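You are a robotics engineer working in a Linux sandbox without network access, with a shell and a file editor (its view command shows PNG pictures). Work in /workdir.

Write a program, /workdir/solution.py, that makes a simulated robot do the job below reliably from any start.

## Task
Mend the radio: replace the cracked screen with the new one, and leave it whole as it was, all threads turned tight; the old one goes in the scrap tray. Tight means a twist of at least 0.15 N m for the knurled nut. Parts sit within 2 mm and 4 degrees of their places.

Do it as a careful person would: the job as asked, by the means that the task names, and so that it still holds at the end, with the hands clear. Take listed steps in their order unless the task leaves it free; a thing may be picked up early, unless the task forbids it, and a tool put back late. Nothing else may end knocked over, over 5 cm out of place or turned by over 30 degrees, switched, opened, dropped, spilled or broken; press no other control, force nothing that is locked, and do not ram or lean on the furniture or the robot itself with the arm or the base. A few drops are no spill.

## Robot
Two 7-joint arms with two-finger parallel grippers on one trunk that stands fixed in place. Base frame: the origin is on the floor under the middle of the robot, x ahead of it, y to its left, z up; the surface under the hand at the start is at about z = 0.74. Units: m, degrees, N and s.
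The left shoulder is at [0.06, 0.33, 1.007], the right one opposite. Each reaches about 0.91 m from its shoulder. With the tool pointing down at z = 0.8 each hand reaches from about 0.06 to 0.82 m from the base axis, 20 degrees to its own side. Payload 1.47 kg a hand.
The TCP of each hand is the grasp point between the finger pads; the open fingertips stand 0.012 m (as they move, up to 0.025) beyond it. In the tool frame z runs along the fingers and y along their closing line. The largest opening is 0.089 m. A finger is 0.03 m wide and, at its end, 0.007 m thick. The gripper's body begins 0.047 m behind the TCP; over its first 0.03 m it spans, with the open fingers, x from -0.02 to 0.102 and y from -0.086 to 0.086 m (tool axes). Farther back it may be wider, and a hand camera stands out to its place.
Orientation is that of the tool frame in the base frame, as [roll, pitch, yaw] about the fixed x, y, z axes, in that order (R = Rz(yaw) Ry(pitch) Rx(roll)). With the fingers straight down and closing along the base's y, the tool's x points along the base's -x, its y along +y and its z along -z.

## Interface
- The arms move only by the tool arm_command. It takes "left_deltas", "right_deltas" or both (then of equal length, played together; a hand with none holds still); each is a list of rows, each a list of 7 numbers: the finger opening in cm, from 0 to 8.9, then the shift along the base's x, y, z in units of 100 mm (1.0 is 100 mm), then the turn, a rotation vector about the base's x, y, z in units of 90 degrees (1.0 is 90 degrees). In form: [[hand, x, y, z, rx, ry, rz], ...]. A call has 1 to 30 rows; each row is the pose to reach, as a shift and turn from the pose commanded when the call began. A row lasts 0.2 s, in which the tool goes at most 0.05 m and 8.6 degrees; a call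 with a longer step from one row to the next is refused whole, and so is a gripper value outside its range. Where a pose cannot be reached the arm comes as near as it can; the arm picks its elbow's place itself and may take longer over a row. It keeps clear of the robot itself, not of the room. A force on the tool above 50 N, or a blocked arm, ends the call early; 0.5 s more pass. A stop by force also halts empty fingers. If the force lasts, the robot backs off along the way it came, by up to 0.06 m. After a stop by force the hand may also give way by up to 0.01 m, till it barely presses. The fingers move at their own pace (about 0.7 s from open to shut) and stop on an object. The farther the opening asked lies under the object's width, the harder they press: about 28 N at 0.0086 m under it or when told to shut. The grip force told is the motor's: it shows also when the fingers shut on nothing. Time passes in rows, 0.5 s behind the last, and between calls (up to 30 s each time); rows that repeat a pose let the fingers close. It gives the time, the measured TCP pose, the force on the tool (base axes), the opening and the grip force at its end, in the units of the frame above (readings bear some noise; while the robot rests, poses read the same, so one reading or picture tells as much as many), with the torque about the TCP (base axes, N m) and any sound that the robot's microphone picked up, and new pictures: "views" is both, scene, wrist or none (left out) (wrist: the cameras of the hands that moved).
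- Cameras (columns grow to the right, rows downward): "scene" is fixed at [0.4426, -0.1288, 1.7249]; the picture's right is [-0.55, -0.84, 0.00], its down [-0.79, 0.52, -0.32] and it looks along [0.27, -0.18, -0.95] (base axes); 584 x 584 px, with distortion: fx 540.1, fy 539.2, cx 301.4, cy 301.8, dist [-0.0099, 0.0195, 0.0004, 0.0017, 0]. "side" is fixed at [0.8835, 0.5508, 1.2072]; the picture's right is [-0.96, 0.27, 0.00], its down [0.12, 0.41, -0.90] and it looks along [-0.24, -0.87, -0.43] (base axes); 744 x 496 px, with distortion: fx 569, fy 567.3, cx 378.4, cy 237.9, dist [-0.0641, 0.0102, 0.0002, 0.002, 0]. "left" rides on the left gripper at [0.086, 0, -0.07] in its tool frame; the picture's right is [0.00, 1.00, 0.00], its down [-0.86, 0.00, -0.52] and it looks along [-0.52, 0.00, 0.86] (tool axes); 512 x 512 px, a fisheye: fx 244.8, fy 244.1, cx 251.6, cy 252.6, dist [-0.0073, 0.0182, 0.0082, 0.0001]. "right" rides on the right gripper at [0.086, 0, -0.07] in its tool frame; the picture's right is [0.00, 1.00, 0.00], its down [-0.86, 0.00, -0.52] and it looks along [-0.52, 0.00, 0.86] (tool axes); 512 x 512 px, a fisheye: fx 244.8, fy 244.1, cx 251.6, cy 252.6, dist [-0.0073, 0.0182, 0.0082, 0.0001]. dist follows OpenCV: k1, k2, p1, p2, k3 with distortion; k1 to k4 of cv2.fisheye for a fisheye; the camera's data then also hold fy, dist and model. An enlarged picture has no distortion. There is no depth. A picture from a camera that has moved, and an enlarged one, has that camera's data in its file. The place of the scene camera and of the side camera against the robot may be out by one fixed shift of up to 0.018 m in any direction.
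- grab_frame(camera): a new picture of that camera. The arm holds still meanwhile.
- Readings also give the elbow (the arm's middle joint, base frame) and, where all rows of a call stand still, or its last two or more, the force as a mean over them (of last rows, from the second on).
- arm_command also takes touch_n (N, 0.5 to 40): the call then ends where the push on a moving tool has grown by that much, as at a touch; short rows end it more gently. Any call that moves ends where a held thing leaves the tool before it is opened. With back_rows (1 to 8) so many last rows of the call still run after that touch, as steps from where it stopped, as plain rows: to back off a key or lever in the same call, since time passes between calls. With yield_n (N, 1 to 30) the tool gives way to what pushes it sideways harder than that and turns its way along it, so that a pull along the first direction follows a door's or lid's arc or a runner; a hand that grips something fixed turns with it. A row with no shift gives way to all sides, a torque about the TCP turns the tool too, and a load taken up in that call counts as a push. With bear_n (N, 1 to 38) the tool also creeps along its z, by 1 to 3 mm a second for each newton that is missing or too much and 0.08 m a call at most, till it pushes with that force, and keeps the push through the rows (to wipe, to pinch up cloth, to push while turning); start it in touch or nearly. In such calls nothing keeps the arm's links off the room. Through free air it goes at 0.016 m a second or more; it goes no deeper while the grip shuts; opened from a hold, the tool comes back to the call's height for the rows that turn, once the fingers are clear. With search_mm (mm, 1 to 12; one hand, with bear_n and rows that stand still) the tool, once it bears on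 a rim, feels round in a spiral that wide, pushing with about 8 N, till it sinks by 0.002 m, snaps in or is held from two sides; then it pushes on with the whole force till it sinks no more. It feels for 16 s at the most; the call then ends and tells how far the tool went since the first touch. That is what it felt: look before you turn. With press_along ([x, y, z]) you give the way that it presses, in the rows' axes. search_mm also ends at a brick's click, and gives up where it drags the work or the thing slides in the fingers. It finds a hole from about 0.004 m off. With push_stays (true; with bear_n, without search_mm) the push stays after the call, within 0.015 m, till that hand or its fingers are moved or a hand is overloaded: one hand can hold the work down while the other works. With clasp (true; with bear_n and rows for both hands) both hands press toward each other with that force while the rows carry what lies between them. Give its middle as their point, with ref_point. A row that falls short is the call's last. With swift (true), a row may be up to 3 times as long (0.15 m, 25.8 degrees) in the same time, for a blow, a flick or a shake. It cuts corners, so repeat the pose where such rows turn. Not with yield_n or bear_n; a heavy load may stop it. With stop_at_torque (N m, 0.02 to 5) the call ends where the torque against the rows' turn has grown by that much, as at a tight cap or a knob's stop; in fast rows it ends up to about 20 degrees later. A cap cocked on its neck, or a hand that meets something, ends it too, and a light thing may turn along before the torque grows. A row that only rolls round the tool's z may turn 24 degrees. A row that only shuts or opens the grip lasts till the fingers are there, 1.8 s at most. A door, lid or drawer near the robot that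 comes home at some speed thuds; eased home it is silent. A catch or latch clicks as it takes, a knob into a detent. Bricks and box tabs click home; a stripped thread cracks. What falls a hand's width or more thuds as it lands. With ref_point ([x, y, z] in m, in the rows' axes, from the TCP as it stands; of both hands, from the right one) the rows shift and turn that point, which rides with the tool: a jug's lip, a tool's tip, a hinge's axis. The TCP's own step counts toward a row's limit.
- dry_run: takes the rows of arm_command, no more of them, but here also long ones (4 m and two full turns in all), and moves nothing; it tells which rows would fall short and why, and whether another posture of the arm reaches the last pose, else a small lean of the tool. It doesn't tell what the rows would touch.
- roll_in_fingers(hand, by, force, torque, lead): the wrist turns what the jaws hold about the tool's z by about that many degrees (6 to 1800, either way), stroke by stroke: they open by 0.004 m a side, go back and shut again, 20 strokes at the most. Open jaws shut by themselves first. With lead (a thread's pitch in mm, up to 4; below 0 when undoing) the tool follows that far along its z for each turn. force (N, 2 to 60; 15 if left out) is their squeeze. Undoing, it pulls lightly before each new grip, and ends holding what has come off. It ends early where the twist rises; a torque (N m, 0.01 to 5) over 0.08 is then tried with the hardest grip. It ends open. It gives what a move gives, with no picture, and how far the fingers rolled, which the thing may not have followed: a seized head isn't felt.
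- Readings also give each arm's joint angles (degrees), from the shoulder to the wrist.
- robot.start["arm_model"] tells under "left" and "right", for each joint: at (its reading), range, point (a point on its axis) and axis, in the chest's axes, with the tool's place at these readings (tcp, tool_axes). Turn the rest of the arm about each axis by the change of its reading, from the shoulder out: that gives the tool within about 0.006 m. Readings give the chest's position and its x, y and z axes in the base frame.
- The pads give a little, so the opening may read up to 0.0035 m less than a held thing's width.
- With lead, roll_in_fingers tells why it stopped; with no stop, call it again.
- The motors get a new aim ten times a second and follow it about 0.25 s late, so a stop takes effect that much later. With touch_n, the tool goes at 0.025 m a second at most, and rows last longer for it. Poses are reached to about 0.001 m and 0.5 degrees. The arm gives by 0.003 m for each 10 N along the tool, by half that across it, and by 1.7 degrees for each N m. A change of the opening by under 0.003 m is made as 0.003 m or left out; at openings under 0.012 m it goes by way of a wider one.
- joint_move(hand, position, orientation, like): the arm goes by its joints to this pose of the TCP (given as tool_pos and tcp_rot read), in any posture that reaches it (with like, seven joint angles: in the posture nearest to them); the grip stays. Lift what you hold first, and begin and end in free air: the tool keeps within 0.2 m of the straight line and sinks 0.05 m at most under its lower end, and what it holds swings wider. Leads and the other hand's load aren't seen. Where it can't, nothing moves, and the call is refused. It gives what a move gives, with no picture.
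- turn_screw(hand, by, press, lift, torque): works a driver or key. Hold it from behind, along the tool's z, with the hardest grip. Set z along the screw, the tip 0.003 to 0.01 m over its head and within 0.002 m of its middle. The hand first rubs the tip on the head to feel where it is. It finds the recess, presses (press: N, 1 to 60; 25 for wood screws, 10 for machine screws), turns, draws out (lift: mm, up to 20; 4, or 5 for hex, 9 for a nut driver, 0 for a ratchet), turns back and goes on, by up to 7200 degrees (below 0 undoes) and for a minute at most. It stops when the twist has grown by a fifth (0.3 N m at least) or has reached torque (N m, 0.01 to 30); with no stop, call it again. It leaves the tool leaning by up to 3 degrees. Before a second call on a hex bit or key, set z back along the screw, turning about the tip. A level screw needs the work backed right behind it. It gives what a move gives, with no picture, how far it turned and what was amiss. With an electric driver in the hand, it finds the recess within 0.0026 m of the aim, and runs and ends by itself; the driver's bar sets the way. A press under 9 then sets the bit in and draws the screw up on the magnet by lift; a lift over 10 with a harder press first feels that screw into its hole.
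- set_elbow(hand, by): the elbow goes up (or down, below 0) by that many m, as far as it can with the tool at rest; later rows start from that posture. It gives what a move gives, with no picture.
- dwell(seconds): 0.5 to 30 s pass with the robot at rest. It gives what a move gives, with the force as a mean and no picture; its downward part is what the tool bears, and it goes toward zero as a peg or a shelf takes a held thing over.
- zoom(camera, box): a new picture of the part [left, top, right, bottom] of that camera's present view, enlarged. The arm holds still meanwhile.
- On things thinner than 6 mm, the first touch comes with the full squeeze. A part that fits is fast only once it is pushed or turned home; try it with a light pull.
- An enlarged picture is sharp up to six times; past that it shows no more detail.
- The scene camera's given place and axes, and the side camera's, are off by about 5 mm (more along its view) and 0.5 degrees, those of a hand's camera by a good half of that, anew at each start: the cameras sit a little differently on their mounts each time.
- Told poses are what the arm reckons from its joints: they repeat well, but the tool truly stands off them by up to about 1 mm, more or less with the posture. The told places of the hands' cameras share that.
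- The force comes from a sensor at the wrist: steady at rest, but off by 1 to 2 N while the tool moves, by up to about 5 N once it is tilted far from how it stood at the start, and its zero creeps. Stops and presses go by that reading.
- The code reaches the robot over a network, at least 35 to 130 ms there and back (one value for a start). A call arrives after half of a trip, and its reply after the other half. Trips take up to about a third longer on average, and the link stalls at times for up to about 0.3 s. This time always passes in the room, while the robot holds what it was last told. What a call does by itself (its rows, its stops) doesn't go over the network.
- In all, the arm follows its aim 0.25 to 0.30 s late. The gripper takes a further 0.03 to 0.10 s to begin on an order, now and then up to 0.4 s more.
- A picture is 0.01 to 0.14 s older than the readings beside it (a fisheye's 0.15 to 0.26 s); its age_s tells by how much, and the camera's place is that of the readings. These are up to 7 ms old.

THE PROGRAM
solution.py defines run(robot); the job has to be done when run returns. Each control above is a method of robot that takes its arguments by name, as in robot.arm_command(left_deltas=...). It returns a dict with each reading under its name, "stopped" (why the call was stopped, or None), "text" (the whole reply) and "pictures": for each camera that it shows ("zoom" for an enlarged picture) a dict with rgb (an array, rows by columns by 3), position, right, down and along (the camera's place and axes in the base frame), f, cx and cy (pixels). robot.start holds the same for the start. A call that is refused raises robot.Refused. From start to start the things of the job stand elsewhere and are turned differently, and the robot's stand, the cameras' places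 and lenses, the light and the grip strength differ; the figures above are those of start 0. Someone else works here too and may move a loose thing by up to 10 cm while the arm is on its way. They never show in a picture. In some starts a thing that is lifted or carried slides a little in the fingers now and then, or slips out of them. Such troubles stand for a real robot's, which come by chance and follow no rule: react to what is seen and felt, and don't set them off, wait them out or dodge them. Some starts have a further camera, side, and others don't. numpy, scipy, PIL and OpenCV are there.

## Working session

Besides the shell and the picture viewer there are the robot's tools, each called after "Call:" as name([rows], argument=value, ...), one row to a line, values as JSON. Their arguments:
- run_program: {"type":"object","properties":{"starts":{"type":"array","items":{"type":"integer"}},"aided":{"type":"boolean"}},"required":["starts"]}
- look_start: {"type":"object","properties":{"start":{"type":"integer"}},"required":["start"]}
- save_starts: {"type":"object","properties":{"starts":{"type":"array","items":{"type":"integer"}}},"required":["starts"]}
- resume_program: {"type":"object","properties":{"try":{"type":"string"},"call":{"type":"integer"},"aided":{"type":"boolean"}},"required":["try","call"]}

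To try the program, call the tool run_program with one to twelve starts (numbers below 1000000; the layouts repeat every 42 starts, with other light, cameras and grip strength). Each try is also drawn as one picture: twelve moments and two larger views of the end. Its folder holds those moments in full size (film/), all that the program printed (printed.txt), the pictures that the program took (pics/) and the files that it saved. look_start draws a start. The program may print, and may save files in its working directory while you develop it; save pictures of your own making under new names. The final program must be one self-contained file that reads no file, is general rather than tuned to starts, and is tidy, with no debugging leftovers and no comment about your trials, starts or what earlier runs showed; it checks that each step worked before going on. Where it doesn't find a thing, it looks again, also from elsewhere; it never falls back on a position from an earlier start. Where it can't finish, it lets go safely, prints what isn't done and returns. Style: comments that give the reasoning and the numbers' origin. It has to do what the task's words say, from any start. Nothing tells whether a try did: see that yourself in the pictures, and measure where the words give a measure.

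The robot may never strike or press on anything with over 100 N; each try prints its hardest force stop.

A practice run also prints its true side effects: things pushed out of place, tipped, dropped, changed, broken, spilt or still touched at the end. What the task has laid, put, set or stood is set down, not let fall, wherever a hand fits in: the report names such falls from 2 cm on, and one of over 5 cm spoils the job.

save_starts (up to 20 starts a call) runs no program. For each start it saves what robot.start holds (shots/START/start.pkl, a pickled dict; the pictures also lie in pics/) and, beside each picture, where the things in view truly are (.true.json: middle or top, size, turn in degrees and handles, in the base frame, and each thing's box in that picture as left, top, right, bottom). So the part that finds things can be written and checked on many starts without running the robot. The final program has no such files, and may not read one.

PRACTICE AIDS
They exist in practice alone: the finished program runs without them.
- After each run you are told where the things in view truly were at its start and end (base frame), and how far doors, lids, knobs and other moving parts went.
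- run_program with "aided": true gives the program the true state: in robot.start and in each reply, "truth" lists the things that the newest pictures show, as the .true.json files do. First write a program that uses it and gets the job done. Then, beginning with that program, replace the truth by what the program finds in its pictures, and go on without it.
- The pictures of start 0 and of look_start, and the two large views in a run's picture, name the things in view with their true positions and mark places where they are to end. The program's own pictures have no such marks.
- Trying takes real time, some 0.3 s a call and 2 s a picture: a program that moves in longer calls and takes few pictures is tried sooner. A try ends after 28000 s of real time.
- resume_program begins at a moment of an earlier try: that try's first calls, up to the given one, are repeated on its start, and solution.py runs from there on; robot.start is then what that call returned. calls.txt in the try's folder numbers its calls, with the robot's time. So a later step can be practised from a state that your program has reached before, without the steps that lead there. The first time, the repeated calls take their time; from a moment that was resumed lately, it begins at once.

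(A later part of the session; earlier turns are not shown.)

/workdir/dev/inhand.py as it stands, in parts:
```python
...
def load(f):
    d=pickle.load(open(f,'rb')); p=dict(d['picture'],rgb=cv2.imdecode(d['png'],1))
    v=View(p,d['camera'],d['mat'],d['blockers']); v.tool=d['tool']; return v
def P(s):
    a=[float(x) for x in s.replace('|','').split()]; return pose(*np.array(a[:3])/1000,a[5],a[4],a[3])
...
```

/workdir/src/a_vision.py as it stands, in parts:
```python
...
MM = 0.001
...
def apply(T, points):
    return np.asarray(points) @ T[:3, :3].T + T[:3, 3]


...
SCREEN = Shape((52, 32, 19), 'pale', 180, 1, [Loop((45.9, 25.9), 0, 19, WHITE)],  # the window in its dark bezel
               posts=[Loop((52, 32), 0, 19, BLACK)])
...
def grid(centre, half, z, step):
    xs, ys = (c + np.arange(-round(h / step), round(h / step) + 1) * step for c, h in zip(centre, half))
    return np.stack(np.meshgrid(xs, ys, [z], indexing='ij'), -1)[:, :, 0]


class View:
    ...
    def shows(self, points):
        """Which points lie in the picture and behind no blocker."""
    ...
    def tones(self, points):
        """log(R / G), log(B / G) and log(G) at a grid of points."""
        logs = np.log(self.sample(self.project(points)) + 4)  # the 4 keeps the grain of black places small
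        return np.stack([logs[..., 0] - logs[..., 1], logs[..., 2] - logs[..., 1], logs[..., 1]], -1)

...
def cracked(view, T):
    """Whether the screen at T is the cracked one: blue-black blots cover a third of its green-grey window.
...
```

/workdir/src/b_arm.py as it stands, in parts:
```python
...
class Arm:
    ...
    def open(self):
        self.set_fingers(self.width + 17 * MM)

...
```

View /workdir/v/m.png

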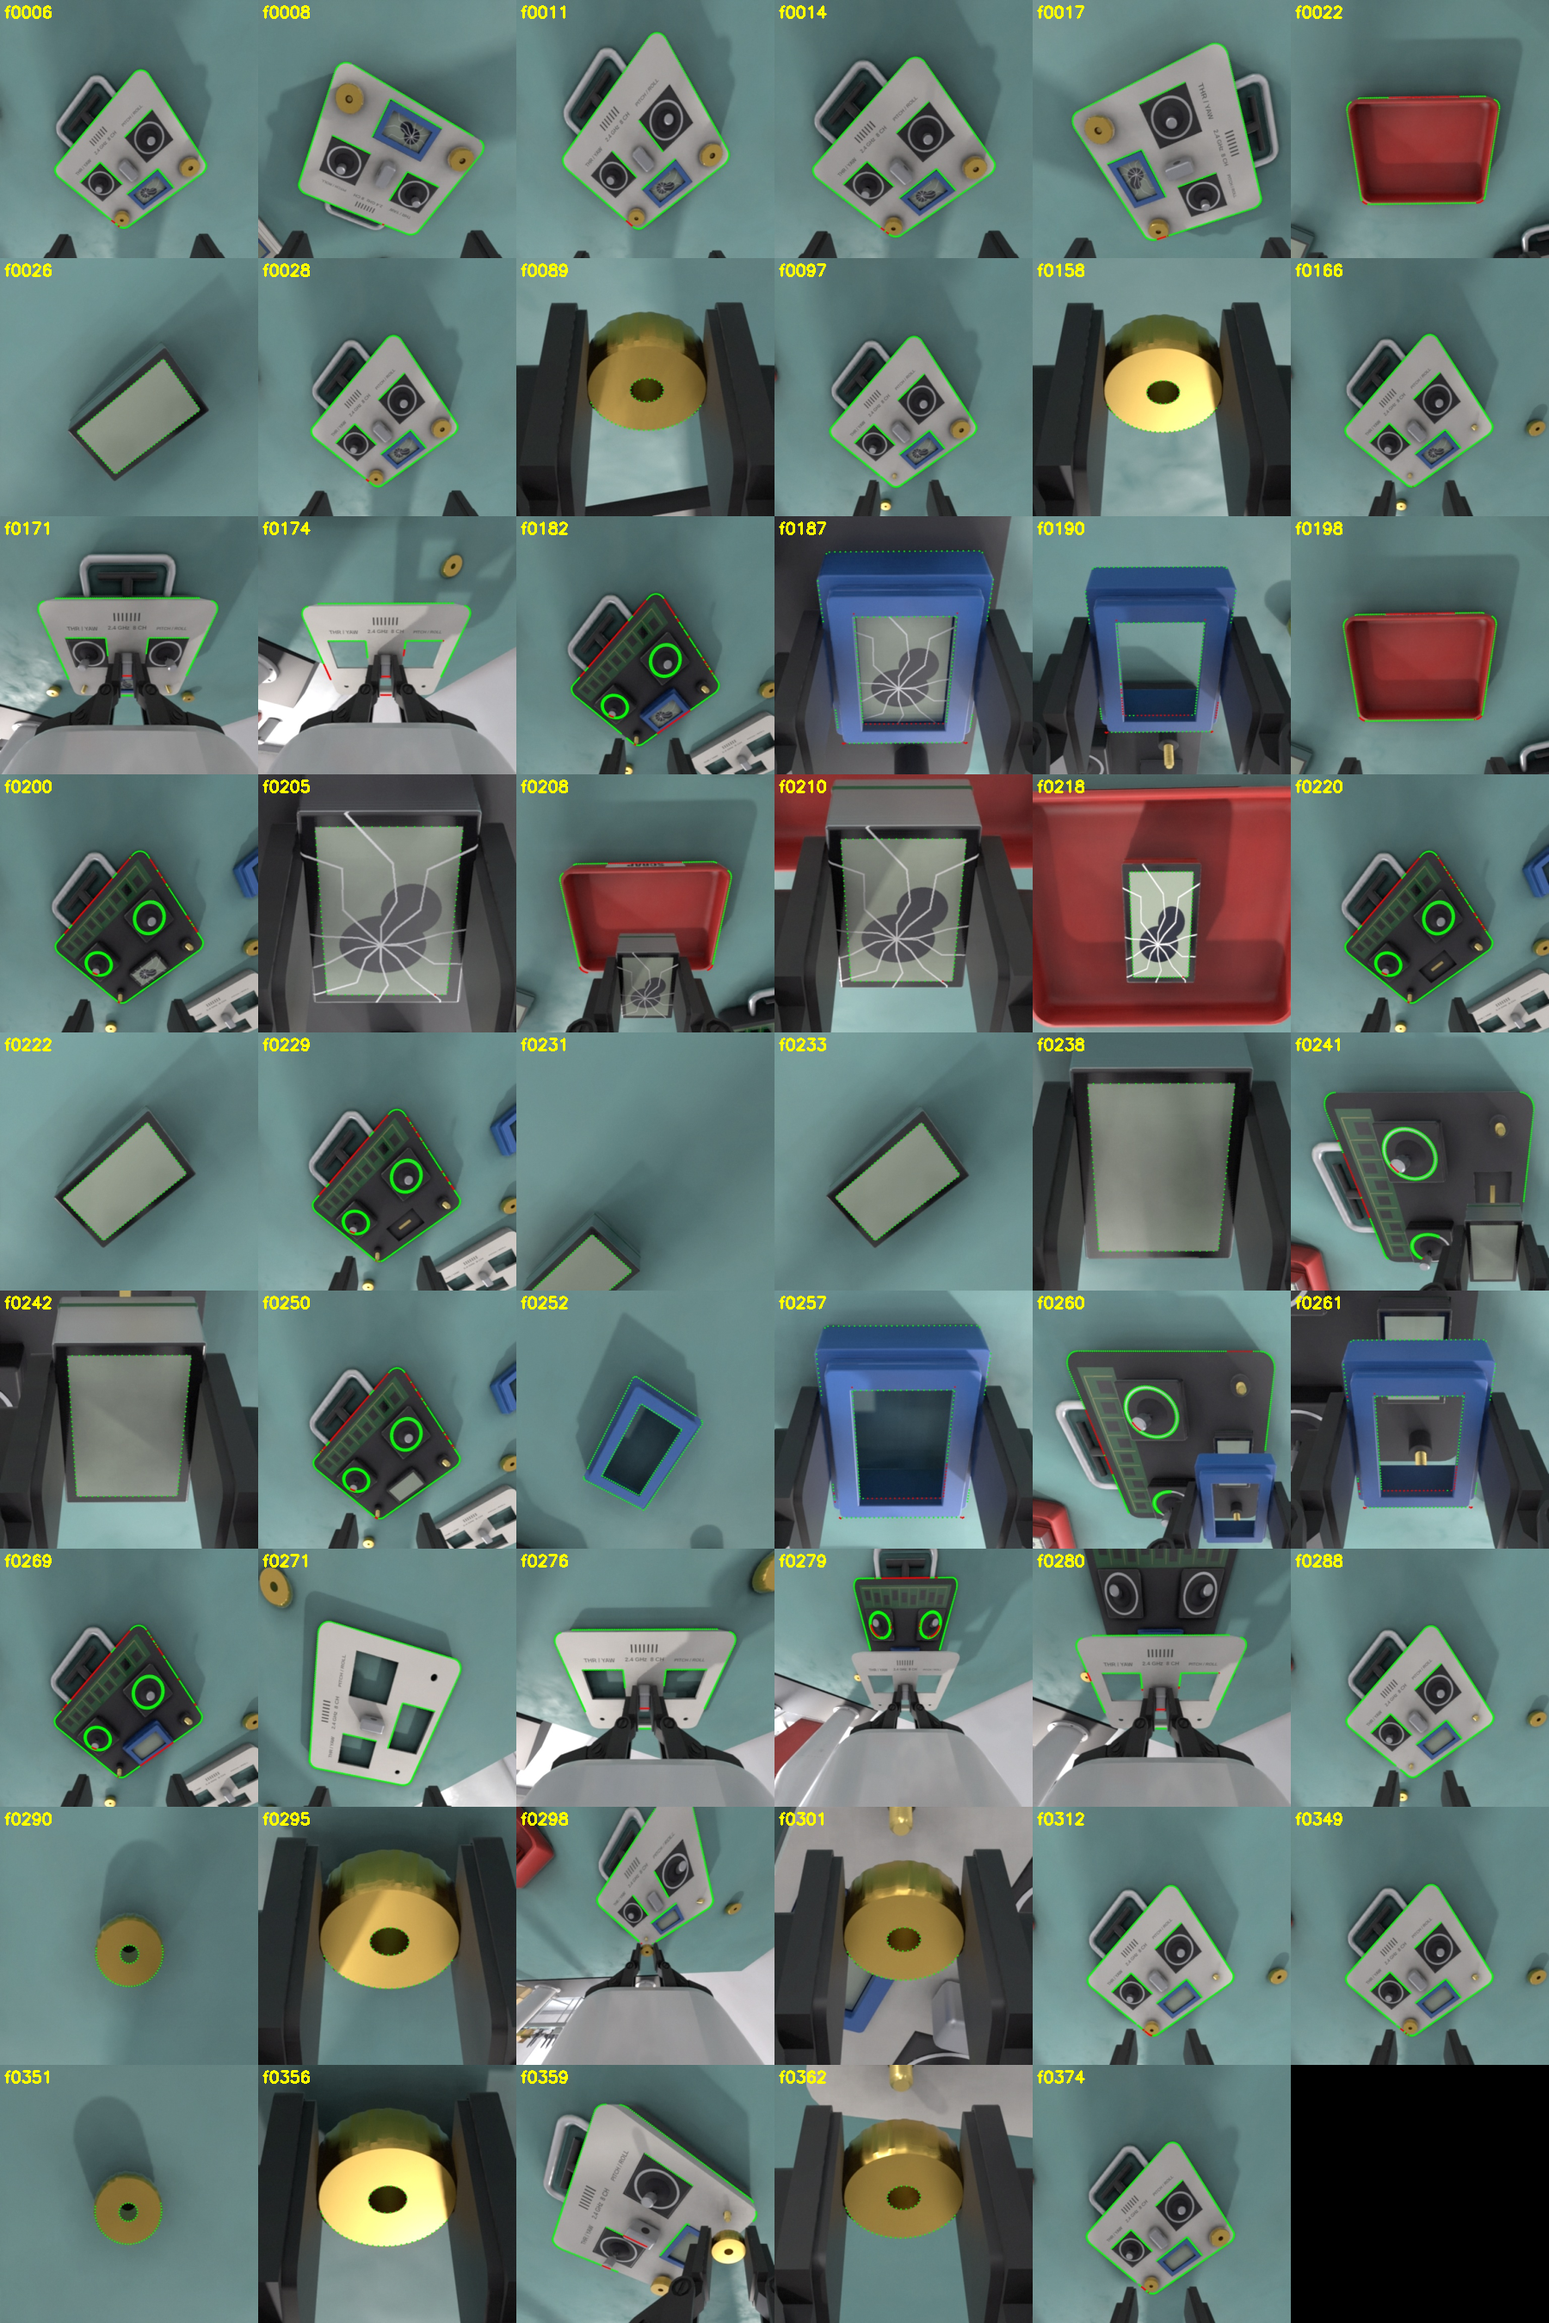

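```bash
cd /workdir && python lg.py 020_start1 24 100 230
```

```text
[45.4 #25] r move 15 [8.88 102.69 417.07 -201.18 0.06 0.03 77.33] -> [432.7 -32.9 849.2] [179.9 -0.1 38.7] F [0.0 0.1 0.1] Mz -0.01 w 0.0888 j 18.6 15.3 |
[45.4 #26] fit SCREEN recognise (466.4 -10.2 740.0 | 0.0 0.0 168.4) d (-2.8 1.6 0.0 | 0.0 0.0 0.4) q 0.60 pic 26
[45.4 #26] fit SCREEN recognise (465.3 -15.3 740.0 | 0.0 0.0 168.3) d (-0.4 0.2 -0.0 | 0.0 0.0 0.3) q 1.00 pic 26
[45.4 #26] fit SCREEN recognise (426.0 40.0 740.0 | 0.0 0.0 0.0) d (0.0 0.0 0.0 | 0.0 0.0 0.0) q 0.00 pic 26
done: find the radio the new screen and the tray
[45.4 #26] spot face plate (345.0 -565.0 740.0 | 0.0 0.0 0.0)
[48.9 #27] r move 13 [8.88 77.12 -347 72.94 0.02 0.04 -44.93] -> [509.8 -380 922] [-179.9 0.3 -6.3] F [-0.2 0.1 0.0] Mz -0.01 w 0.0888 j -0.1 -0.2 |
[48.9 #28] fit PLATE recognise (524.6 -378.1 766.0 | 0.0 0.0 -53.7) d (-2.9 1.9 0.0 | 0.0 0.0 -0.1) q 0.99 pic 28
[50.9 #29] r move 6 [4 -63.45 23.82 -78 -0.04 -0.09 2.46] -> [446.3 -356 843.8] [-180.0 0.1 -3.7] F [-0.2 0.0 0.0] Mz -0.01 w 0.0404 j -5.6 -4.7 |
[53.0 #30] r roll 7 [4 0 0 0 -0.08 0.01 -157.28] -> [446.2 -355.7 843.9] [-179.9 0.1 -161.3] F [-0.1 -0.1 0.1] Mz -0.01 w 0.0404 j -7.9 149.6 |
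[54.4 #31] r move 4 [4 0.02 -0.04 0.06 0 -0.03 0] -> [446.4 -355.9 844] [180.0 0.1 -161.0] F [-0.2 -0.1 0.1] Mz -0.01 w 0.0404 j -7.8 149.3 |
[56.5 #32] r move 7 [4 -0.01 -0.07 -34 -0.01 0.03 -0.03] {touch_n: 5} -> [446.3 -355.7 809.7] [180.0 0.1 -161.0] F [-0.1 0.0 0.0] Mz -0.01 w 0.0404 j 1.8 159.2 |
[57.5 #33] r set_fingers 1 [0 0 0 0 0 0 0] -> [446.3 -356.1 809.9] [180.0 0.1 -161.0] F [-0.1 -0.1 0.0] Mz -0.03 w 0.0237 j 1.7 159.2 |
[60.8 #34] r roll 13 [0 0 0 0 0 0 300] -> [446.4 -355.9 810.8] [-179.8 0.0 138.7] F [-1.4 1.0 2.2] Mz -0.03 w 0.0237 j 27.6 -111.6 |
[62.0 #35] r move 3 [0 0 0 3 0 0 0] -> [446.5 -356.5 811.3] [-179.8 0.0 138.6] F [1.0 -0.4 -5.1] Mz -0.02 w 0.0237 j 27.6 -111.5 |
[62.9 #36] r move 1 [0 0 0 -3 0 0 0] -> [446.2 -356 810.7] [-179.8 0.2 138.7] F [-1.0 0.6 0.8] Mz 0.01 w 0.0237 j 27.5 -111.4 |
[64.3 #37] r set_fingers 1 [4 0 0 0 0 0 0] -> [446.3 -355.9 809.9] [-179.8 0.2 138.6] F [0.0 0.1 -0.1] Mz -0.01 w 0.04 j 27.5 -111.3 |
[67.6 #38] r roll 13 [4 0 0 0 0 0 -300] -> [445.9 -356.4 810.1] [-179.9 -0.1 -161.3] F [-0.2 -0.2 -0.1] Mz -0.01 w 0.04 j 1.4 159.1 |
[68.4 #39] r move 1 [4 0 0 0.83 0 0 0] -> [446.2 -356.4 810.9] [-179.9 -0.1 -161.0] F [-0.1 0.0 -0.2] Mz -0.01 w 0.04 j 1.2 158.5 |
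[69.7 #40] r set_fingers 1 [0 0 0 0 0 0 0] -> [446.1 -356.1 811] [-179.9 -0.1 -161.0] F [-0.2 1.0 0.1] Mz 0.0 w 0.0248 j 1.2 158.5 |
[72.9 #41] r roll 13 [0 0 0 0 0 0 300] -> [446.3 -356.1 812.2] [-179.8 -0.2 138.9] F [-1.9 -0.1 4.7] Mz 0.0 w 0.0248 j 1.6 -140.7 |
[74.1 #42] r move 3 [0 0 0 3 0 0 0] -> [445.9 -356 812.5] [-179.9 -0.1 138.8] F [2.0 -0.7 -5.2] Mz 0.0 w 0.0248 j 1.0 -141.4 |
[75.0 #43] r move 1 [0 0 0 -3 0 0 0] -> [445.7 -355.8 811.9] [-179.8 -0.3 138.8] F [-3.9 1.1 4.0] Mz -0.01 w 0.0248 j 1.7 -140.7 |
[76.5 #44] r set_fingers 1 [4 0 0 0 0 0 0] -> [445.8 -355.8 811.9] [-179.8 -0.2 138.8] F [-0.1 -0.2 -0.2] Mz -0.01 w 0.0396 j 1.5 -140.7 |
[79.7 #45] r roll 13 [4 0 0 0 0 0 -300] -> [446.3 -356 811.1] [-179.8 0.0 -161.3] F [0.1 -0.2 -0.2] Mz -0.01 w 0.0396 j 0.9 158.7 |
[80.5 #46] r move 1 [4 0 0 0.83 0 0 0] -> [446.4 -356 811] [-179.8 0.0 -161.1] F [-0.1 -0.1 -0.2] Mz -0.01 w 0.0396 j 1.0 158.3 |
[81.8 #47] r set_fingers 1 [0 0 0 0 0 0 0] -> [446.2 -355.7 812.1] [-179.9 0.0 -161.0] F [-0.8 1.0 0.1] Mz -0.01 w 0.0248 j 0.7 158.1 |
[85.0 #48] r roll 13 [0 0 0 0 0 0 300] -> [446.1 -356.4 812.9] [-179.9 -0.2 139.0] F [-1.1 0.6 2.7] Mz -0.04 w 0.0248 j 0.7 -142.3 |
[86.3 #49] r move 3 [0 0 0 3 0 0 0] -> [446.1 -356.5 813.3] [-179.9 -0.2 138.9] F [1.4 -0.4 -4.9] Mz -0.01 w 0.0248 j 0.6 -142.4 |
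[87.1 #50] r move 1 [0 0 0 -3 0 0 0] -> [446 -356.5 812.9] [-179.9 -0.2 138.9] F [-2.2 0.0 2.3] Mz -0.02 w 0.0248 j 0.7 -142.3 |
[88.2 #51] r set_fingers 1 [4 0 0 0 0 0 0] -> [446.5 -356.3 811.6] [-179.9 -0.2 138.9] F [-0.1 -0.1 -0.2] Mz -0.02 w 0.04 j 1.0 -142.0 |
[91.4 #52] r roll 13 [4 0 0 0 0 0 -300] -> [446.3 -355.9 811.9] [-179.7 0.0 -161.6] F [-0.1 -0.1 -0.1] Mz -0.01 w 0.04 j 0.6 158.6 |
[92.2 #53] r move 1 [4 0 0 0.83 0 0 0] -> [446.2 -356 811.9] [-179.7 0.0 -161.3] F [0.1 -0.2 -0.2] Mz -0.01 w 0.04 j 0.6 158.3 |
[93.5 #54] r set_fingers 1 [0 0 0 0 0 0 0] -> [446.2 -355.8 811.9] [-179.8 0.0 -161.3] F [-0.5 0.7 0.0] Mz -0.02 w 0.0241 j 0.6 158.2 |
[96.8 #55] r roll 13 [0 0 0 0 0 0 300] -> [446.1 -356.2 812.7] [-179.9 0.0 138.9] F [-0.1 0.1 -0.2] Mz 0.01 w 0.0241 j 0.5 -142.4 |
[98.0 #56] r move 3 [0 0 0 3 0 0 0] -> [446.1 -356.4 813.2] [-179.9 0.0 138.7] F [1.7 -0.5 -5.1] Mz -0.02 w 0.0241 j 0.4 -142.2 |
[98.8 #57] r move 1 [0 0 0 -3 0 0 0] -> [446 -356.4 812.7] [-179.9 0.0 138.7] F [-1.5 0.3 0.1] Mz -0.03 w 0.0241 j 0.5 -142.2 |
[99.9 #58] r set_fingers 1 [4 0 0 0 0 0 0] -> [446.1 -356.4 812.8] [-179.9 0.0 138.7] F [-0.1 0.0 -0.1] Mz -0.01 w 0.04 j 0.5 -142.2 |
[103.2 #59] r roll 13 [4 0 0 0 0 0 -300] -> [446.5 -356 812.7] [180.0 -0.2 -161.5] F [-0.1 0.0 -0.1] Mz 0.0 w 0.04 j 0.6 158.0 |
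[104.0 #60] r move 1 [4 0 0 0.83 0 0 0] -> [446.5 -356 812.6] [180.0 -0.2 -161.2] F [-0.1 0.0 -0.1] Mz -0.01 w 0.04 j 0.6 157.7 |
[105.2 #61] r set_fingers 1 [0 0 0 0 0 0 0] -> [446.4 -356 813.7] [180.0 -0.2 -161.2] F [-0.8 0.3 0.0] Mz -0.01 w 0.0248 j 0.4 157.6 |
[108.5 #62] r roll 13 [0 0 0 0 0 0 300] -> [446 -356.5 814.5] [180.0 -0.1 138.9] F [-2.8 -0.5 2.9] Mz -0.02 w 0.0248 j 0.2 -142.8 |
[109.8 #63] r move 3 [0 0 0 3 0 0 0] -> [446 -356.6 814.8] [180.0 -0.1 138.7] F [1.1 -0.5 -5.0] Mz 0.01 w 0.0248 j 0.2 -142.7 |
[110.6 #64] r move 1 [0 0 0 -3 0 0 0] -> [445.9 -356.5 814.5] [180.0 -0.1 138.7] F [-2.2 0.0 1.9] Mz 0.01 w 0.0248 j 0.2 -142.7 |
[111.7 #65] r set_fingers 1 [4 0 0 0 0 0 0] -> [446 -356.4 813.5] [180.0 -0.1 138.7] F [-0.2 -0.2 0.0] Mz 0.0 w 0.0396 j 0.4 -142.6 |
[114.9 #66] r roll 13 [4 0 0 0 0 0 -300] -> [446.7 -356 813.3] [-179.9 0.1 -161.2] F [-0.1 -0.3 -0.1] Mz 0.0 w 0.0396 j 0.4 157.5 |
[115.8 #67] r move 1 [4 0 0 0.83 0 0 0] -> [446.6 -356.3 814.3] [-180.0 0.1 -161.0] F [0.0 -0.3 -0.3] Mz -0.01 w 0.0396 j 0.2 157.1 |
[116.8 #68] r set_fingers 1 [0 0 0 0 0 0 0] -> [446.5 -355.8 814.5] [180.0 0.1 -160.9] F [-0.5 1.5 0.2] Mz -0.01 w 0.0248 j 0.2 157.0 |
[120.0 #69] r roll 13 [0 0 0 0 0 0 300] -> [446.5 -356.8 814.9] [-179.8 0.0 139.0] F [-2.6 0.0 2.9] Mz -0.03 w 0.0248 j 0.2 -142.7 |
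[121.3 #70] r move 3 [0 0 0 3 0 0 0] -> [446.5 -356.9 815.3] [-179.9 0.0 138.8] F [1.3 -0.4 -4.9] Mz 0.0 w 0.0248 j 0.1 -142.6 |
[122.1 #71] r move 1 [0 0 0 -3 0 0 0] -> [446.4 -357 814.9] [-179.9 0.0 138.7] F [-3.5 -1.5 2.0] Mz 0.0 w 0.0248 j 0.2 -142.5 |
[123.6 #72] r set_fingers 1 [4 0 0 0 0 0 0] -> [446.4 -357 815] [-179.9 0.0 138.7] F [-0.2 -0.1 0.0] Mz -0.01 w 0.04 j 0.1 -142.6 |
[126.9 #73] r roll 13 [4 0 0 0 0 0 -300] -> [446.3 -356.7 813.8] [-179.8 0.2 -161.4] F [-0.1 -0.2 -0.1] Mz -0.01 w 0.04 j 0.2 157.7 |
[127.7 #74] r move 1 [4 0 0 0.83 0 0 0] -> [446.3 -356.7 814.8] [-179.8 0.1 -161.2] F [-0.2 -0.2 -0.1] Mz -0.01 w 0.04 j 0.0 157.5 |
[129.0 #75] r set_fingers 1 [0 0 0 0 0 0 0] -> [446.2 -356.5 814.9] [-179.9 0.1 -161.2] F [-0.6 0.8 0.1] Mz -0.03 w 0.0241 j 0.0 157.4 |
[132.2 #76] r roll 13 [0 0 0 0 0 0 300] -> [446.1 -357.1 815.8] [-179.8 -0.1 139.0] F [-2.5 -0.9 3.0] Mz -0.02 w 0.0241 j 0.1 -142.8 |
[133.5 #77] r move 3 [0 0 0 3 0 0 0] -> [446.3 -356.6 816.1] [-179.9 -0.1 138.9] F [1.0 -0.3 -5.0] Mz 0.0 w 0.0241 j 0.0 -142.7 |
[134.3 #78] r move 1 [0 0 0 -3 0 0 0] -> [446.1 -356.6 815.8] [180.0 -0.1 138.8] F [-2.0 0.0 1.6] Mz -0.01 w 0.0241 j 0.1 -142.8 |
[135.3 #79] r set_fingers 1 [4 0 0 0 0 0 0] -> [446.4 -356.6 814.7] [180.0 -0.1 138.8] F [-0.1 0.0 -0.1] Mz -0.01 w 0.04 j 0.2 -142.8 |
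[138.8 #80] r roll 13 [4 0 0 0 0 0 -300] -> [446.4 -356.9 814.6] [-179.8 0.1 -161.3] F [0.0 -0.2 -0.2] Mz -0.01 w 0.04 j 0.1 157.6 |
[139.6 #81] r move 1 [4 0 0 0.83 0 0 0] -> [446.2 -356.6 815.6] [-179.8 0.1 -161.2] F [-0.2 -0.2 -0.1] Mz -0.01 w 0.04 j -0.1 157.5 |
[140.9 #82] r set_fingers 1 [0 0 0 0 0 0 0] -> [446.2 -356 816] [-179.9 0.1 -161.2] F [-1.1 2.1 0.3] Mz 0.0 w 0.0248 j -0.1 157.4 |
[144.1 #83] r roll 13 [0 0 0 0 0 0 300] -> [446.5 -356.3 816.2] [-179.7 0.0 138.9] F [-0.6 -0.7 0.0] Mz 0.0 w 0.0248 j 0.0 -142.4 |
[145.4 #84] r move 3 [0 0 0 3 0 0 0] -> [446.6 -356.5 818.5] [-179.8 0.1 138.8] F [-0.1 0.0 -0.3] Mz -0.02 w 0.0248 j -0.3 -142.3 |
[146.6 #85] r move 3 [0 0 0 3 0 0 0] -> [446.6 -356.2 821.5] [-179.7 0.0 138.8] F [-0.2 -0.1 -0.4] Mz -0.02 w 0.0248 j -0.8 -142.3 |
[147.8 #86] r move 3 [0 0 0 22.17 0 0 0] -> [445.9 -356.2 844] [-179.7 0.0 138.8] F [0.0 -0.2 -0.5] Mz -0.02 w 0.0248 j -4.1 -142.4 |
[149.9 #87] r roll 7 [0 0 0 0 0 0 -154.78] -> [446.4 -356.1 843.6] [-180.0 -0.1 -15.8] F [0.0 -0.1 -0.3] Mz -0.01 w 0.0248 j -4.1 11.4 |
[149.9 #87] spot left nut (335.0 -320.0 740.0 | 0.0 0.0 0.0)
[152.2 #88] r move 8 [0 -111.38 36.12 0 0 0 0.08] -> [335.2 -320.3 843.8] [180.0 -0.1 -15.6] F [0.0 -0.2 -0.2] Mz -0.01 w 0.0248 j -28.3 10.5 |
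[152.2 #89] fit NUT check_hold (334.6 -320.3 814.5 | -0.1 -0.4 -15.6) d (-0.6 -0.1 -1.3 | -0.1 -0.3 0.0) q 1.00 pic 89
[152.2 #89] hold left nut True (0.0 -0.0 28.0 | -180.0 0.0 0.0) -> (-0.6 0.1 29.3 | 179.9 0.3 -0.0)
[153.8 #90] r move 4 [0 0.67 -0.03 1.31 0.19 0.27 -0.06] -> [335.1 -320.2 844.7] [-179.8 0.4 -16.1] F [-0.2 -0.3 -0.3] Mz -0.02 w 0.0248 j -28.1 10.6 |
[157.0 #91] r move 13 [0 0.19 0.02 -63.84 -0.04 -0.03 0.09] {touch_n: 4} -> [335.7 -320.1 781.3] [-179.8 0.4 -16.1] F [-0.1 -0.2 -0.2] Mz -0.01 w 0.0248 j -13.7 11.6 |
[159.5 #92] r move 11 [0 0 0 -20 0 0 -0] {touch_n: 2.5} -> [336.1 -319.9 768.2] [-179.8 0.4 -16.1] F [-0.4 -0.2 0.4] Mz -0.02 w 0.0248 j -10.0 12.3 | stopped in row 9 : TOUCH
[160.6 #93] r move 4 [0 0 0 -6.95 0 0 -0] {touch_n: 2.5} -> [336.2 -319.9 768.2] [-179.8 0.4 -16.1] F [-0.1 -0.2 -0.1] Mz -0.02 w 0.0248 j -10.0 12.3 | stopped in row 2 : TOUCH
[161.6 #94] r set_fingers 1 [4 0 0 0 0 0 0] -> [336.1 -319.9 768.2] [-179.8 0.4 -16.1] F [-0.1 -0.3 -0.1] Mz -0.01 w 0.0396 j -10.0 12.3 |
[163.1 #95] r move 4 [4 0 0 75.8 0 0 0] -> [335.3 -320.3 844] [-179.8 0.3 -16.2] F [-0.3 -0.2 -0.3] Mz -0.02 w 0.0396 j -27.9 10.8 |
done: unscrew the left nut
[165.3 #96] r move 8 [4 173.91 -56.41 78 -0.16 -0.26 9.89] -> [509.7 -376.6 921.5] [-179.9 0.0 -5.9] F [-0.1 -0.2 0.0] Mz -0.01 w 0.0396 j -0.4 -0.3 |
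[165.3 #97] fit PLATE recognise (523.8 -378.5 766.1 | 0.0 0.0 -53.7) d (-0.1 -0.8 0.1 | 0.0 0.0 0.0) q 1.00 pic 97
[167.3 #98] r move 6 [4 11.8 -83.1 -77.85 -0.03 0.01 -9.79] -> [521.5 -459.9 843.8] [179.8 -0.2 -15.5] F [-0.2 -0.2 0.0] Mz -0.01 w 0.0396 j 11.5 1.0 |
[169.4 #99] r roll 7 [4 0 0 0 0.11 -0.19 -151.09] -> [521.8 -459.7 844.3] [-179.7 0.0 -167.0] F [-0.2 -0.2 0.0] Mz -0.01 w 0.0396 j 11.7 149.0 |
[170.8 #100] r move 4 [4 -0.01 0.07 0.06 0.07 0.04 0] -> [521.7 -459.9 844.3] [-179.7 0.0 -166.7] F [-0.1 -0.2 -0.2] Mz -0.01 w 0.0396 j 11.7 148.7 |
```

```bash
cd /workdir && python lg.py 020_start1 293 348 215 | cut -c1-215 | sed -e 's/ r / /' | awk 'NR<=24 || NR>=44'
```

```text
[488.3 #293] set_fingers 1 [0 0 0 0 0 0 0] -> [336.1 -320.2 768.2] [-180.0 0.1 14.2] F [0.1 0.1 0.1] Mz -0.02 w 0.0248 j -9.8 -11.9 |
[489.4 #294] move 2 [0 0 0 0 0 0 0] -> [336.1 -320.2 768.3] [-180.0 0.1 14.2] F [0.1 0.1 0.0] Mz -0.01 w 0.0248 j -9.8 -11.9 |
[489.4 #295] fit NUT take_hold (336.0 -320.3 740.0 | 0.0 0.0 -15.8) d (-0.1 -0.3 0.0 | 0.0 0.0 0.0) q 1.00 pic 295
[489.4 #295] fit NUT take_hold (335.0 -320.7 739.2 | -0.3 0.0 -15.8) d (-0.8 -0.6 -0.8 | -0.3 0.0 -0.0) q 1.00 pic 295
[492.2 #296] move 10 [0 0 0 76.3 0 0 0] -> [335.6 -320 844.6] [-180.0 0.1 14.2] F [0.2 0.0 -0.6] Mz -0.01 w 0.0248 j -27.5 -11.8 |
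[494.4 #297] move 8 [0 109.71 -36.06 0 0 0 -18.1] -> [445.5 -356.6 844.2] [179.7 0.1 -3.6] F [0.0 0.2 -0.4] Mz -0.01 w 0.0248 j -4.2 0.3 |
[494.4 #298] fit PLATE check_radio (523.8 -377.6 766.0 | 0.0 0.0 -53.6) d (-0.6 0.2 0.0 | 0.0 0.0 0.0) q 1.00 pic 298
[496.6 #299] roll 7 [0 0 0 0 0.1 0.23 152.5] -> [445.4 -356.3 844.7] [-179.6 0.1 148.6] F [0.1 -0.1 -0.4] Mz 0.0 w 0.0248 j -4.3 -151.2 |
[498.1 #300] move 4 [0 -0.31 0.53 0.03 0.09 -0.04 0] -> [445.4 -356.1 844.5] [-179.8 0.1 148.3] F [0.1 0.0 -0.4] Mz 0.0 w 0.0248 j -4.3 -151.1 |
[498.1 #301] fit NUT check_hold (446.5 -356.7 815.3 | -0.1 0.2 118.3) d (-0.1 -0.0 -0.1 | 0.0 0.1 0.0) q 1.00 pic 301
[498.1 #301] hold left nut True (-0.1 0.1 28.3 | -179.9 0.1 30.0) -> (-0.2 0.1 28.4 | -179.9 0.0 30.0)
[499.8 #302] move 5 [0 -0.06 0.16 -20.95 0 0 0] {touch_n: 4} -> [445.3 -355.8 823.5] [-179.8 0.1 148.3] F [0.2 0.1 -0.3] Mz -0.01 w 0.0248 j -1.3 -151.5 |
[501.7 #303] move 7 [0 0 0 -13 0 0 0] {touch_n: 3} -> [445.3 -356 815.5] [-179.8 0.1 148.3] F [0.3 -0.3 0.8] Mz -0.01 w 0.0248 j -0.1 -151.7 | stopped in row 6 : TOUCH
[502.8 #304] move 3 [0 0 0 -5.09 0 0 0] {touch_n: 3} -> [445.3 -356.1 815.5] [-179.8 0.1 148.3] F [0.2 -0.1 0.0] Mz -0.01 w 0.0248 j -0.1 -151.7 | stopped in row 3 : TOUCH
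[503.7 #305] move 1 [0 0 0 -1 0 0 0] -> [445.3 -356.1 815.5] [-179.8 0.1 148.3] F [-0.8 0.0 2.7] Mz 0.0 w 0.0248 j -0.1 -151.7 |
[506.9 #306] roll 13 [0 0 0 0 -0.03 -0.35 -300] -> [445.5 -355.8 814.5] [179.8 0.0 -151.2] F [0.6 0.3 -0.1] Mz 0.02 w 0.0248 j 0.1 147.2 |
[508.2 #307] move 3 [0 0 0 3 0 0 0] -> [445 -355.8 815.6] [179.7 -0.2 -151.2] F [0.6 0.0 -5.2] Mz 0.0 w 0.0248 j -0.1 147.1 |
[509.0 #308] move 1 [0 0 0 -3 0 0 0] -> [444.7 -355.8 814.6] [179.9 0.0 -151.2] F [-1.7 0.4 -1.7] Mz -0.02 w 0.0248 j 0.0 147.3 |
[510.1 #309] set_fingers 1 [4 0 0 0 0 0 0] -> [445.9 -355.8 814.1] [-180.0 0.1 -151.5] F [0.0 0.1 -0.1] Mz 0.0 w 0.04 j 0.1 147.6 |
done: start the left nut
[511.1 #310] move 2 [4 0 0 29.5 0 0 0] -> [445.2 -355.8 844.4] [-180.0 0.1 -151.5] F [0.0 0.0 -0.2] Mz 0.0 w 0.04 j -4.5 148.3 |
[516.1 #311] move 22 [4 63.52 -20.33 78 0.03 0.08 145.57] -> [508.7 -375.4 921.6] [-179.8 0.0 -6.1] F [0.0 0.1 -0.3] Mz 0.0 w 0.04 j -0.6 0.2 |
[516.1 #312] fit PLATE recognise (522.6 -377.3 766.0 | 0.0 0.0 -53.7) d (-0.9 -0.9 0.0 | 0.0 0.0 -0.2) q 0.97 pic 312
[518.1 #313] move 6 [4 -64.46 20.51 -77.88 -0.06 0.01 2.16] -> [444.5 -355.5 844.3] [-180.0 0.1 -3.6] F [0.1 0.1 -0.1] Mz -0.01 w 0.04 j -4.5 0.7 |
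[562.2 #333] set_fingers 1 [0 0 0 0 0 0 0] -> [444.2 -355 815.9] [-179.9 -0.1 149.2] F [0.4 0.8 0.0] Mz -0.02 w 0.0248 j -0.4 -152.9 |
[565.6 #334] roll 13 [0 0 0 0 0 0 -300] {stop_at_torque: 0.2} -> [444.1 -355.1 815.2] [179.9 -0.1 -150.8] F [0.1 0.2 0.0] Mz 0.03 w 0.0248 j -0.2 147.0 |
[566.6 #335] set_fingers 1 [4 0 0 0 0 0 0] -> [444.1 -355.1 815.2] [179.9 -0.1 -150.9] F [0.1 -0.1 -0.1] Mz 0.0 w 0.0396 j -0.2 147.1 |
[569.9 #336] roll 13 [4 0 0 0 0 0 300] -> [444.2 -354.7 815.5] [-180.0 -0.2 149.5] F [0.1 0.0 -0.3] Mz -0.01 w 0.0396 j -0.2 -153.3 |
[570.9 #337] set_fingers 1 [0 0 0 0 0 0 0] -> [444.3 -355.1 815.6] [179.9 -0.1 149.3] F [0.0 -0.5 0.1] Mz 0.0 w 0.0248 j -0.3 -153.2 |
[577.6 #338] roll 26 [0 0 0 0 0 0 -300] {stop_at_torque: 0.2} -> [444.3 -355.2 815.1] [179.9 -0.2 -150.8] F [1.3 -0.2 -2.1] Mz 0.0 w 0.0248 j -0.1 147.1 |
[579.4 #339] set_fingers 1 [4 0 0 0 0 0 0] -> [444.3 -355.1 815.7] [179.9 -0.2 -150.8] F [0.1 0.1 -0.1] Mz 0.0 w 0.04 j -0.2 147.1 |
[582.6 #340] roll 13 [4 0 0 0 0 0 300] -> [444.5 -355.2 815.6] [-180.0 0.0 149.4] F [0.2 0.0 -0.3] Mz -0.01 w 0.04 j -0.3 -153.2 |
[583.9 #341] set_fingers 1 [0 0 0 0 0 0 0] -> [444.4 -355.1 815.6] [179.9 0.0 149.2] F [0.1 0.4 0.1] Mz 0.0 w 0.0241 j -0.4 -153.1 |
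[586.1 #342] roll 26 [0 0 0 0 0 0 -300] {stop_at_torque: 0.2} -> [444.1 -354.9 815.4] [-180.0 0.1 71.0] F [-0.4 0.6 0.0] Mz -0.11 w 0.0237 j -0.3 -74.6 | stopped in row 8 : the torque grew by the amount asked; 
[587.0 #343] roll 1 [0 0 0 0 0 -0.01 -6] -> [444.1 -354.8 815.4] [-180.0 0.1 65.8] F [0.2 0.1 -0.3] Mz 0.24 w 0.0241 j -0.3 -69.4 |
[587.8 #344] roll 1 [0 0 0 0 0 -0.01 -6] -> [444.2 -354.7 815.4] [180.0 0.1 60.0] F [0.1 0.2 0.0] Mz 0.33 w 0.0241 j -0.3 -63.6 |
[588.7 #345] roll 1 [0 0 0 0 0 -0.01 -6] -> [444.1 -354.8 815.4] [180.0 0.0 53.9] F [1.5 1.5 -0.2] Mz 0.32 w 0.0244 j -0.4 -57.6 |
[589.7 #346] set_fingers 1 [4 0 0 0 0 0 0] -> [443.8 -355.4 815.3] [-180.0 0.0 53.3] F [0.2 0.0 -0.2] Mz 0.0 w 0.04 j -0.4 -57.1 |
done: tighten the left nut
[590.8 #347] move 2 [4 0 0 28.6 0 0 0] -> [444.2 -355.5 843.8] [-180.0 0.0 53.3] F [0.1 0.1 -0.2] Mz -0.01 w 0.04 j -4.5 -56.8 |
[593.6 #348] move 11 [4 63.54 -20.91 78 0.07 -0.08 -58.84] -> [506.7 -376.1 922.2] [-180.0 -0.1 -5.4] F [0.2 0.0 -0.1] Mz -0.01 w 0.0404 j -1.0 -0.5 |
```

```bash
cd /workdir && cat > dev/crack.py <<'E'
import sys,re,glob; sys.path[:0]=['/workdir/dev']
from inhand import *
for run in sorted(glob.glob('runs/0[2-9]*_*')):
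    best={}
    for l in open(run+'/printed.txt'):
        m=re.search(r'fit SCREEN (\w+) \(([^)]*)\) d \(([^)]*)\) q (\S+) pic (\d+)',l)
        if m and float(m[4])>max(.7,best.get(m[5],(0,))[0]): best[m[5]]=(float(m[4]),m[1],P(m[2]))
    for n,(q,f,T) in best.items():
        v=load(f'{run}/v{int(n):04d}.pkl')
        pts=apply(T,grid((0,0),(20*MM,10*MM),SCREEN.top,MM)); t=v.tones(pts)
        b=t[...,1]; g=t[...,2]
        print(run[-7:],n,f,q,'blue %.2f'%(np.percentile(b,90)-np.percentile(b,30)),'bright %.2f'%(np.percentile(g,70)-np.percentile(g,10)),cracked(v,T), v.shows(pts).mean().round(2))
E
python dev/crack.py
```

```text
_start0 26 recognise 1.0 blue 0.01 bright 0.03 False 1.0
_start1 26 recognise 1.0 blue 0.01 bright 0.10 False 1.0
_start1 205 take_hold 0.99 blue 0.13 bright 0.61 True 1.0
_start1 210 check_hold 0.99 blue 0.17 bright 0.81 True 1.0
_start1 218 recognise 0.99 blue 0.31 bright 1.35 True 1.0
_start1 222 recognise 1.0 blue 0.01 bright 0.10 False 1.0
_start1 231 recognise 1.0 blue 0.11 bright 2.99 False 0.63
_start1 233 recognise 1.0 blue 0.01 bright 0.04 False 1.0
_start1 238 take_hold 1.0 blue 0.03 bright 0.29 False 1.0
_start1 242 check_hold 1.0 blue 0.02 bright 0.15 False 1.0
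start11 25 recognise 1.0 blue 0.01 bright 0.03 False 1.0
start11 204 take_hold 1.0 blue 0.14 bright 0.71 True 1.0
start11 207 check_hold 0.99 blue 0.15 bright 0.76 True 1.0
start11 216 recognise 0.99 blue 0.32 bright 1.35 True 1.0
start11 221 take_hold 0.79 blue 0.16 bright 0.82 True 1.0
start11 226 check_hold 0.99 blue 0.14 bright 0.75 True 1.0
start11 234 recognise 0.99 blue 0.30 bright 1.32 True 1.0
start11 239 recognise 1.0 blue 0.01 bright 0.02 False 1.0
start11 242 recognise 1.0 blue 0.01 bright 0.10 False 1.0
start11 247 take_hold 1.0 blue 0.02 bright 0.16 False 1.0
start11 250 check_hold 1.0 blue 0.02 bright 0.38 False 1.0
start11 259 recognise 1.0 blue 0.01 bright 0.03 False 1.0
start11 266 recognise 1.0 blue 0.01 bright 0.04 False 1.0
start11 273 recognise 1.0 blue 0.01 bright 0.03 False 1.0
start11 281 recognise 1.0 blue 0.01 bright 0.04 False 1.0
start11 289 recognise 1.0 blue 0.01 bright 0.03 False 1.0
start37 25 recognise 1.0 blue 0.02 bright 0.03 False 1.0
start37 204 take_hold 1.0 blue 0.15 bright 0.78 True 1.0
start37 207 check_hold 0.99 blue 0.17 bright 0.79 True 1.0
start37 216 recognise 0.98 blue 0.34 bright 1.36 True 1.0
start37 221 take_hold 1.0 blue 0.24 bright 1.06 True 1.0
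start37 226 check_hold 0.97 blue 0.24 bright 1.01 True 1.0
start37 234 recognise 0.98 blue 0.26 bright 1.15 True 1.0
start37 239 recognise 1.0 blue 0.02 bright 0.03 False 1.0
start37 244 take_hold 1.0 blue 0.03 bright 0.24 False 1.0
start37 248 check_hold 1.0 blue 0.03 bright 0.28 False 1.0
```

```bash
cd /workdir && for r in runs/020_start{0,1,11,37}; do grep -h "take_hold" $r/printed.txt | grep " fit " | awk 'NR%2==0' | sed -e 's/.*fit //' -e 's/take_hold ([^)]*)//' ; done | sort | awk '{print}' | cut -c1-90; echo; for r in runs/020_start{0,1,11,37}; do grep -h "check_hold" $r/printed.txt | grep " fit " | sed -e 's/.*fit //' -e 's/check_hold ([^)]*)//' ; done | sort | cut -c1-90
```

```text
FRAME  d (-0.1 -0.1 -0.3 | -0.0 -0.4 0.1) q 0.80 pic 257
FRAME  d (-0.2 0.0 0.2 | -0.0 0.4 -0.1) q 0.88 pic 263
FRAME  d (-0.6 -0.1 0.3 | -0.1 1.2 0.1) q 0.87 pic 186
FRAME  d (-0.6 0.2 0.6 | -0.1 0.6 -0.3) q 0.94 pic 186
FRAME  d (0.3 0.0 0.1 | -0.2 -0.6 0.2) q 0.86 pic 187
NUT  d (-0.1 -0.2 0.0 | -2.3 -0.2 0.0) q 1.00 pic 335
NUT  d (-0.4 1.2 -1.2 | 0.2 1.8 0.0) q 1.00 pic 514
NUT  d (-0.7 0.4 -0.7 | 0.0 0.1 0.0) q 1.00 pic 366
NUT  d (-0.8 -0.6 -0.8 | -0.3 0.0 -0.0) q 1.00 pic 295
NUT  d (-0.8 0.3 -0.8 | 1.6 0.0 0.0) q 1.00 pic 356
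NUT  d (0.2 -0.0 -0.1 | 1.0 -0.5 -0.0) q 1.00 pic 463
NUT  d (0.3 1.2 -1.1 | 0.2 -1.1 -0.0) q 1.00 pic 494
NUT  d (0.6 0.2 0.5 | -0.8 -0.5 0.0) q 1.00 pic 304
NUT  d (0.8 0.0 0.6 | 0.7 -0.4 -0.0) q 1.00 pic 431
PLATE  d (-0.0 -0.0 -0.0 | -0.0 -0.0 -0.0) q 0.98 pic 170
PLATE  d (-0.0 -0.0 -0.1 | -0.1 -0.1 0.0) q 0.98 pic 171
PLATE  d (-0.0 -0.0 0.0 | -0.1 -0.0 0.0) q 0.98 pic 170
PLATE  d (-0.0 -0.0 0.0 | -0.1 -0.0 0.0) q 0.98 pic 276
PLATE  d (0.1 -0.1 -0.7 | -0.2 -0.1 -0.0) q 0.97 pic 171
PLATE  d (0.1 0.0 0.1 | -0.1 0.1 -0.0) q 0.97 pic 284
SCREEN  d (-0.1 -0.0 0.0 | -0.0 0.2 0.0) q 1.00 pic 244
SCREEN  d (-0.3 -0.5 -3.8 | 0.1 -1.0 -0.0) q 1.00 pic 221
SCREEN  d (-0.5 -0.0 -0.6 | -0.0 0.2 0.1) q 0.99 pic 205
SCREEN  d (-0.8 -0.4 3.9 | 0.2 -0.4 0.0) q 1.00 pic 247
SCREEN  d (-2.9 -0.6 3.9 | 0.2 0.1 0.0) q 0.79 pic 221
SCREEN  d (0.0 0.0 0.2 | 0.1 -0.2 0.0) q 0.99 pic 204
SCREEN  d (0.5 -0.0 -0.4 | -0.1 -0.2 -0.1) q 1.00 pic 238
SCREEN  d (0.7 0.1 -0.7 | 0.0 -0.2 0.0) q 1.00 pic 204

FRAME  d (-0.1 -0.0 -0.2 | 0.0 0.0 -0.0) q 0.79 pic 261
FRAME  d (-0.1 -0.0 -0.2 | 0.0 0.0 -0.0) q 0.79 pic 261
FRAME  d (-0.4 0.4 -0.3 | 0.5 0.3 -0.5) q 0.79 pic 190
FRAME  d (-0.4 0.5 -0.3 | 0.5 0.3 -0.5) q 0.78 pic 190
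FRAME  d (0.0 0.3 -6.4 | 0.7 0.1 0.5) q 0.94 pic 267
FRAME  d (0.4 -0.1 -0.4 | 0.1 -0.4 0.2) q 0.91 pic 189
FRAME  d (0.6 0.2 -0.6 | 0.6 -0.5 0.6) q 0.94 pic 189
NUT  d (-0.0 0.1 -0.1 | 0.0 0.1 0.0) q 1.00 pic 499
NUT  d (-0.1 -0.0 -0.1 | 0.0 0.1 0.0) q 1.00 pic 301
NUT  d (-0.1 -0.1 -0.9 | -0.1 -0.1 0.0) q 1.00 pic 157
NUT  d (-0.2 0.1 -0.2 | 0.1 0.3 0.0) q 1.00 pic 372
NUT  d (-0.2 0.1 0.2 | 0.2 0.3 0.0) q 1.00 pic 351
NUT  d (-0.6 -0.1 -1.3 | -0.1 -0.3 0.0) q 1.00 pic 89
NUT  d (-0.8 -0.0 -1.5 | 0.2 -0.0 -0.0) q 1.00 pic 88
NUT  d (-1.1 0.0 -2.3 | -0.2 -0.1 0.0) q 1.00 pic 89
NUT  d (-1.3 0.0 -1.4 | 0.1 -0.0 -0.0) q 1.00 pic 88
NUT  d (-1.3 0.0 -1.9 | -0.1 -0.2 0.0) q 1.00 pic 158
NUT  d (-1.5 -0.1 -1.5 | -0.1 -0.2 0.0) q 1.00 pic 158
NUT  d (0.0 -0.0 -0.0 | 0.0 -0.0 -0.0) q 1.00 pic 362
NUT  d (0.0 0.0 0.1 | -0.2 0.1 -0.0) q 1.00 pic 310
NUT  d (0.0 0.1 -0.1 | 0.1 -0.0 -0.0) q 1.00 pic 520
NUT  d (0.0 0.1 0.2 | 0.4 -0.0 -0.0) q 1.00 pic 320
NUT  d (0.1 -0.0 -1.2 | 0.2 -0.0 -0.0) q 1.00 pic 157
NUT  d (0.1 -0.0 0.0 | -0.1 0.0 -0.0) q 1.00 pic 469
NUT  d (0.1 -0.0 0.1 | -0.1 -0.0 0.0) q 1.00 pic 447
NUT  d (0.1 0.0 0.1 | 0.1 0.0 0.0) q 1.00 pic 437
NUT  d (0.2 -0.2 0.0 | -0.3 0.1 -0.0) q 1.00 pic 479
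NUT  d (0.2 0.2 -0.4 | 1.0 -0.1 -0.0) q 1.00 pic 341
PLATE  d (-0.0 -0.0 0.0 | -0.1 0.1 0.1) q 0.86 pic 174
PLATE  d (-0.0 0.0 -0.0 | -0.0 0.1 -0.0) q 0.97 pic 173
PLATE  d (-0.0 0.1 -0.0 | -0.0 -0.0 -0.0) q 0.91 pic 288
PLATE  d (0.0 0.0 0.0 | -0.1 -0.0 -0.1) q 0.98 pic 173
PLATE  d (0.0 0.1 -0.1 | 0.0 0.0 -0.0) q 0.94 pic 280
SCREEN  d (-0.0 0.0 0.1 | 0.0 -0.0 -0.0) q 0.99 pic 207
SCREEN  d (-0.1 -0.1 -0.0 | -0.2 0.1 0.0) q 0.79 pic 226
SCREEN  d (-0.1 -0.1 0.0 | -0.1 0.0 0.0) q 1.00 pic 242
SCREEN  d (0.0 -0.0 -0.0 | -0.0 -0.0 -0.0) q 0.99 pic 207
SCREEN  d (0.0 -0.0 -0.1 | 0.0 -0.1 0.0) q 1.00 pic 250
SCREEN  d (0.0 -0.0 0.2 | -0.1 -0.2 -0.0) q 0.97 pic 226
SCREEN  d (0.0 0.0 -0.0 | 0.0 -0.0 -0.0) q 1.00 pic 248
SCREEN  d (0.1 -0.0 0.1 | -0.0 0.0 0.0) q 0.99 pic 210
SCREEN  d (3.8 -0.1 0.0 | -0.1 -0.4 0.0) q 0.99 pic 226
```

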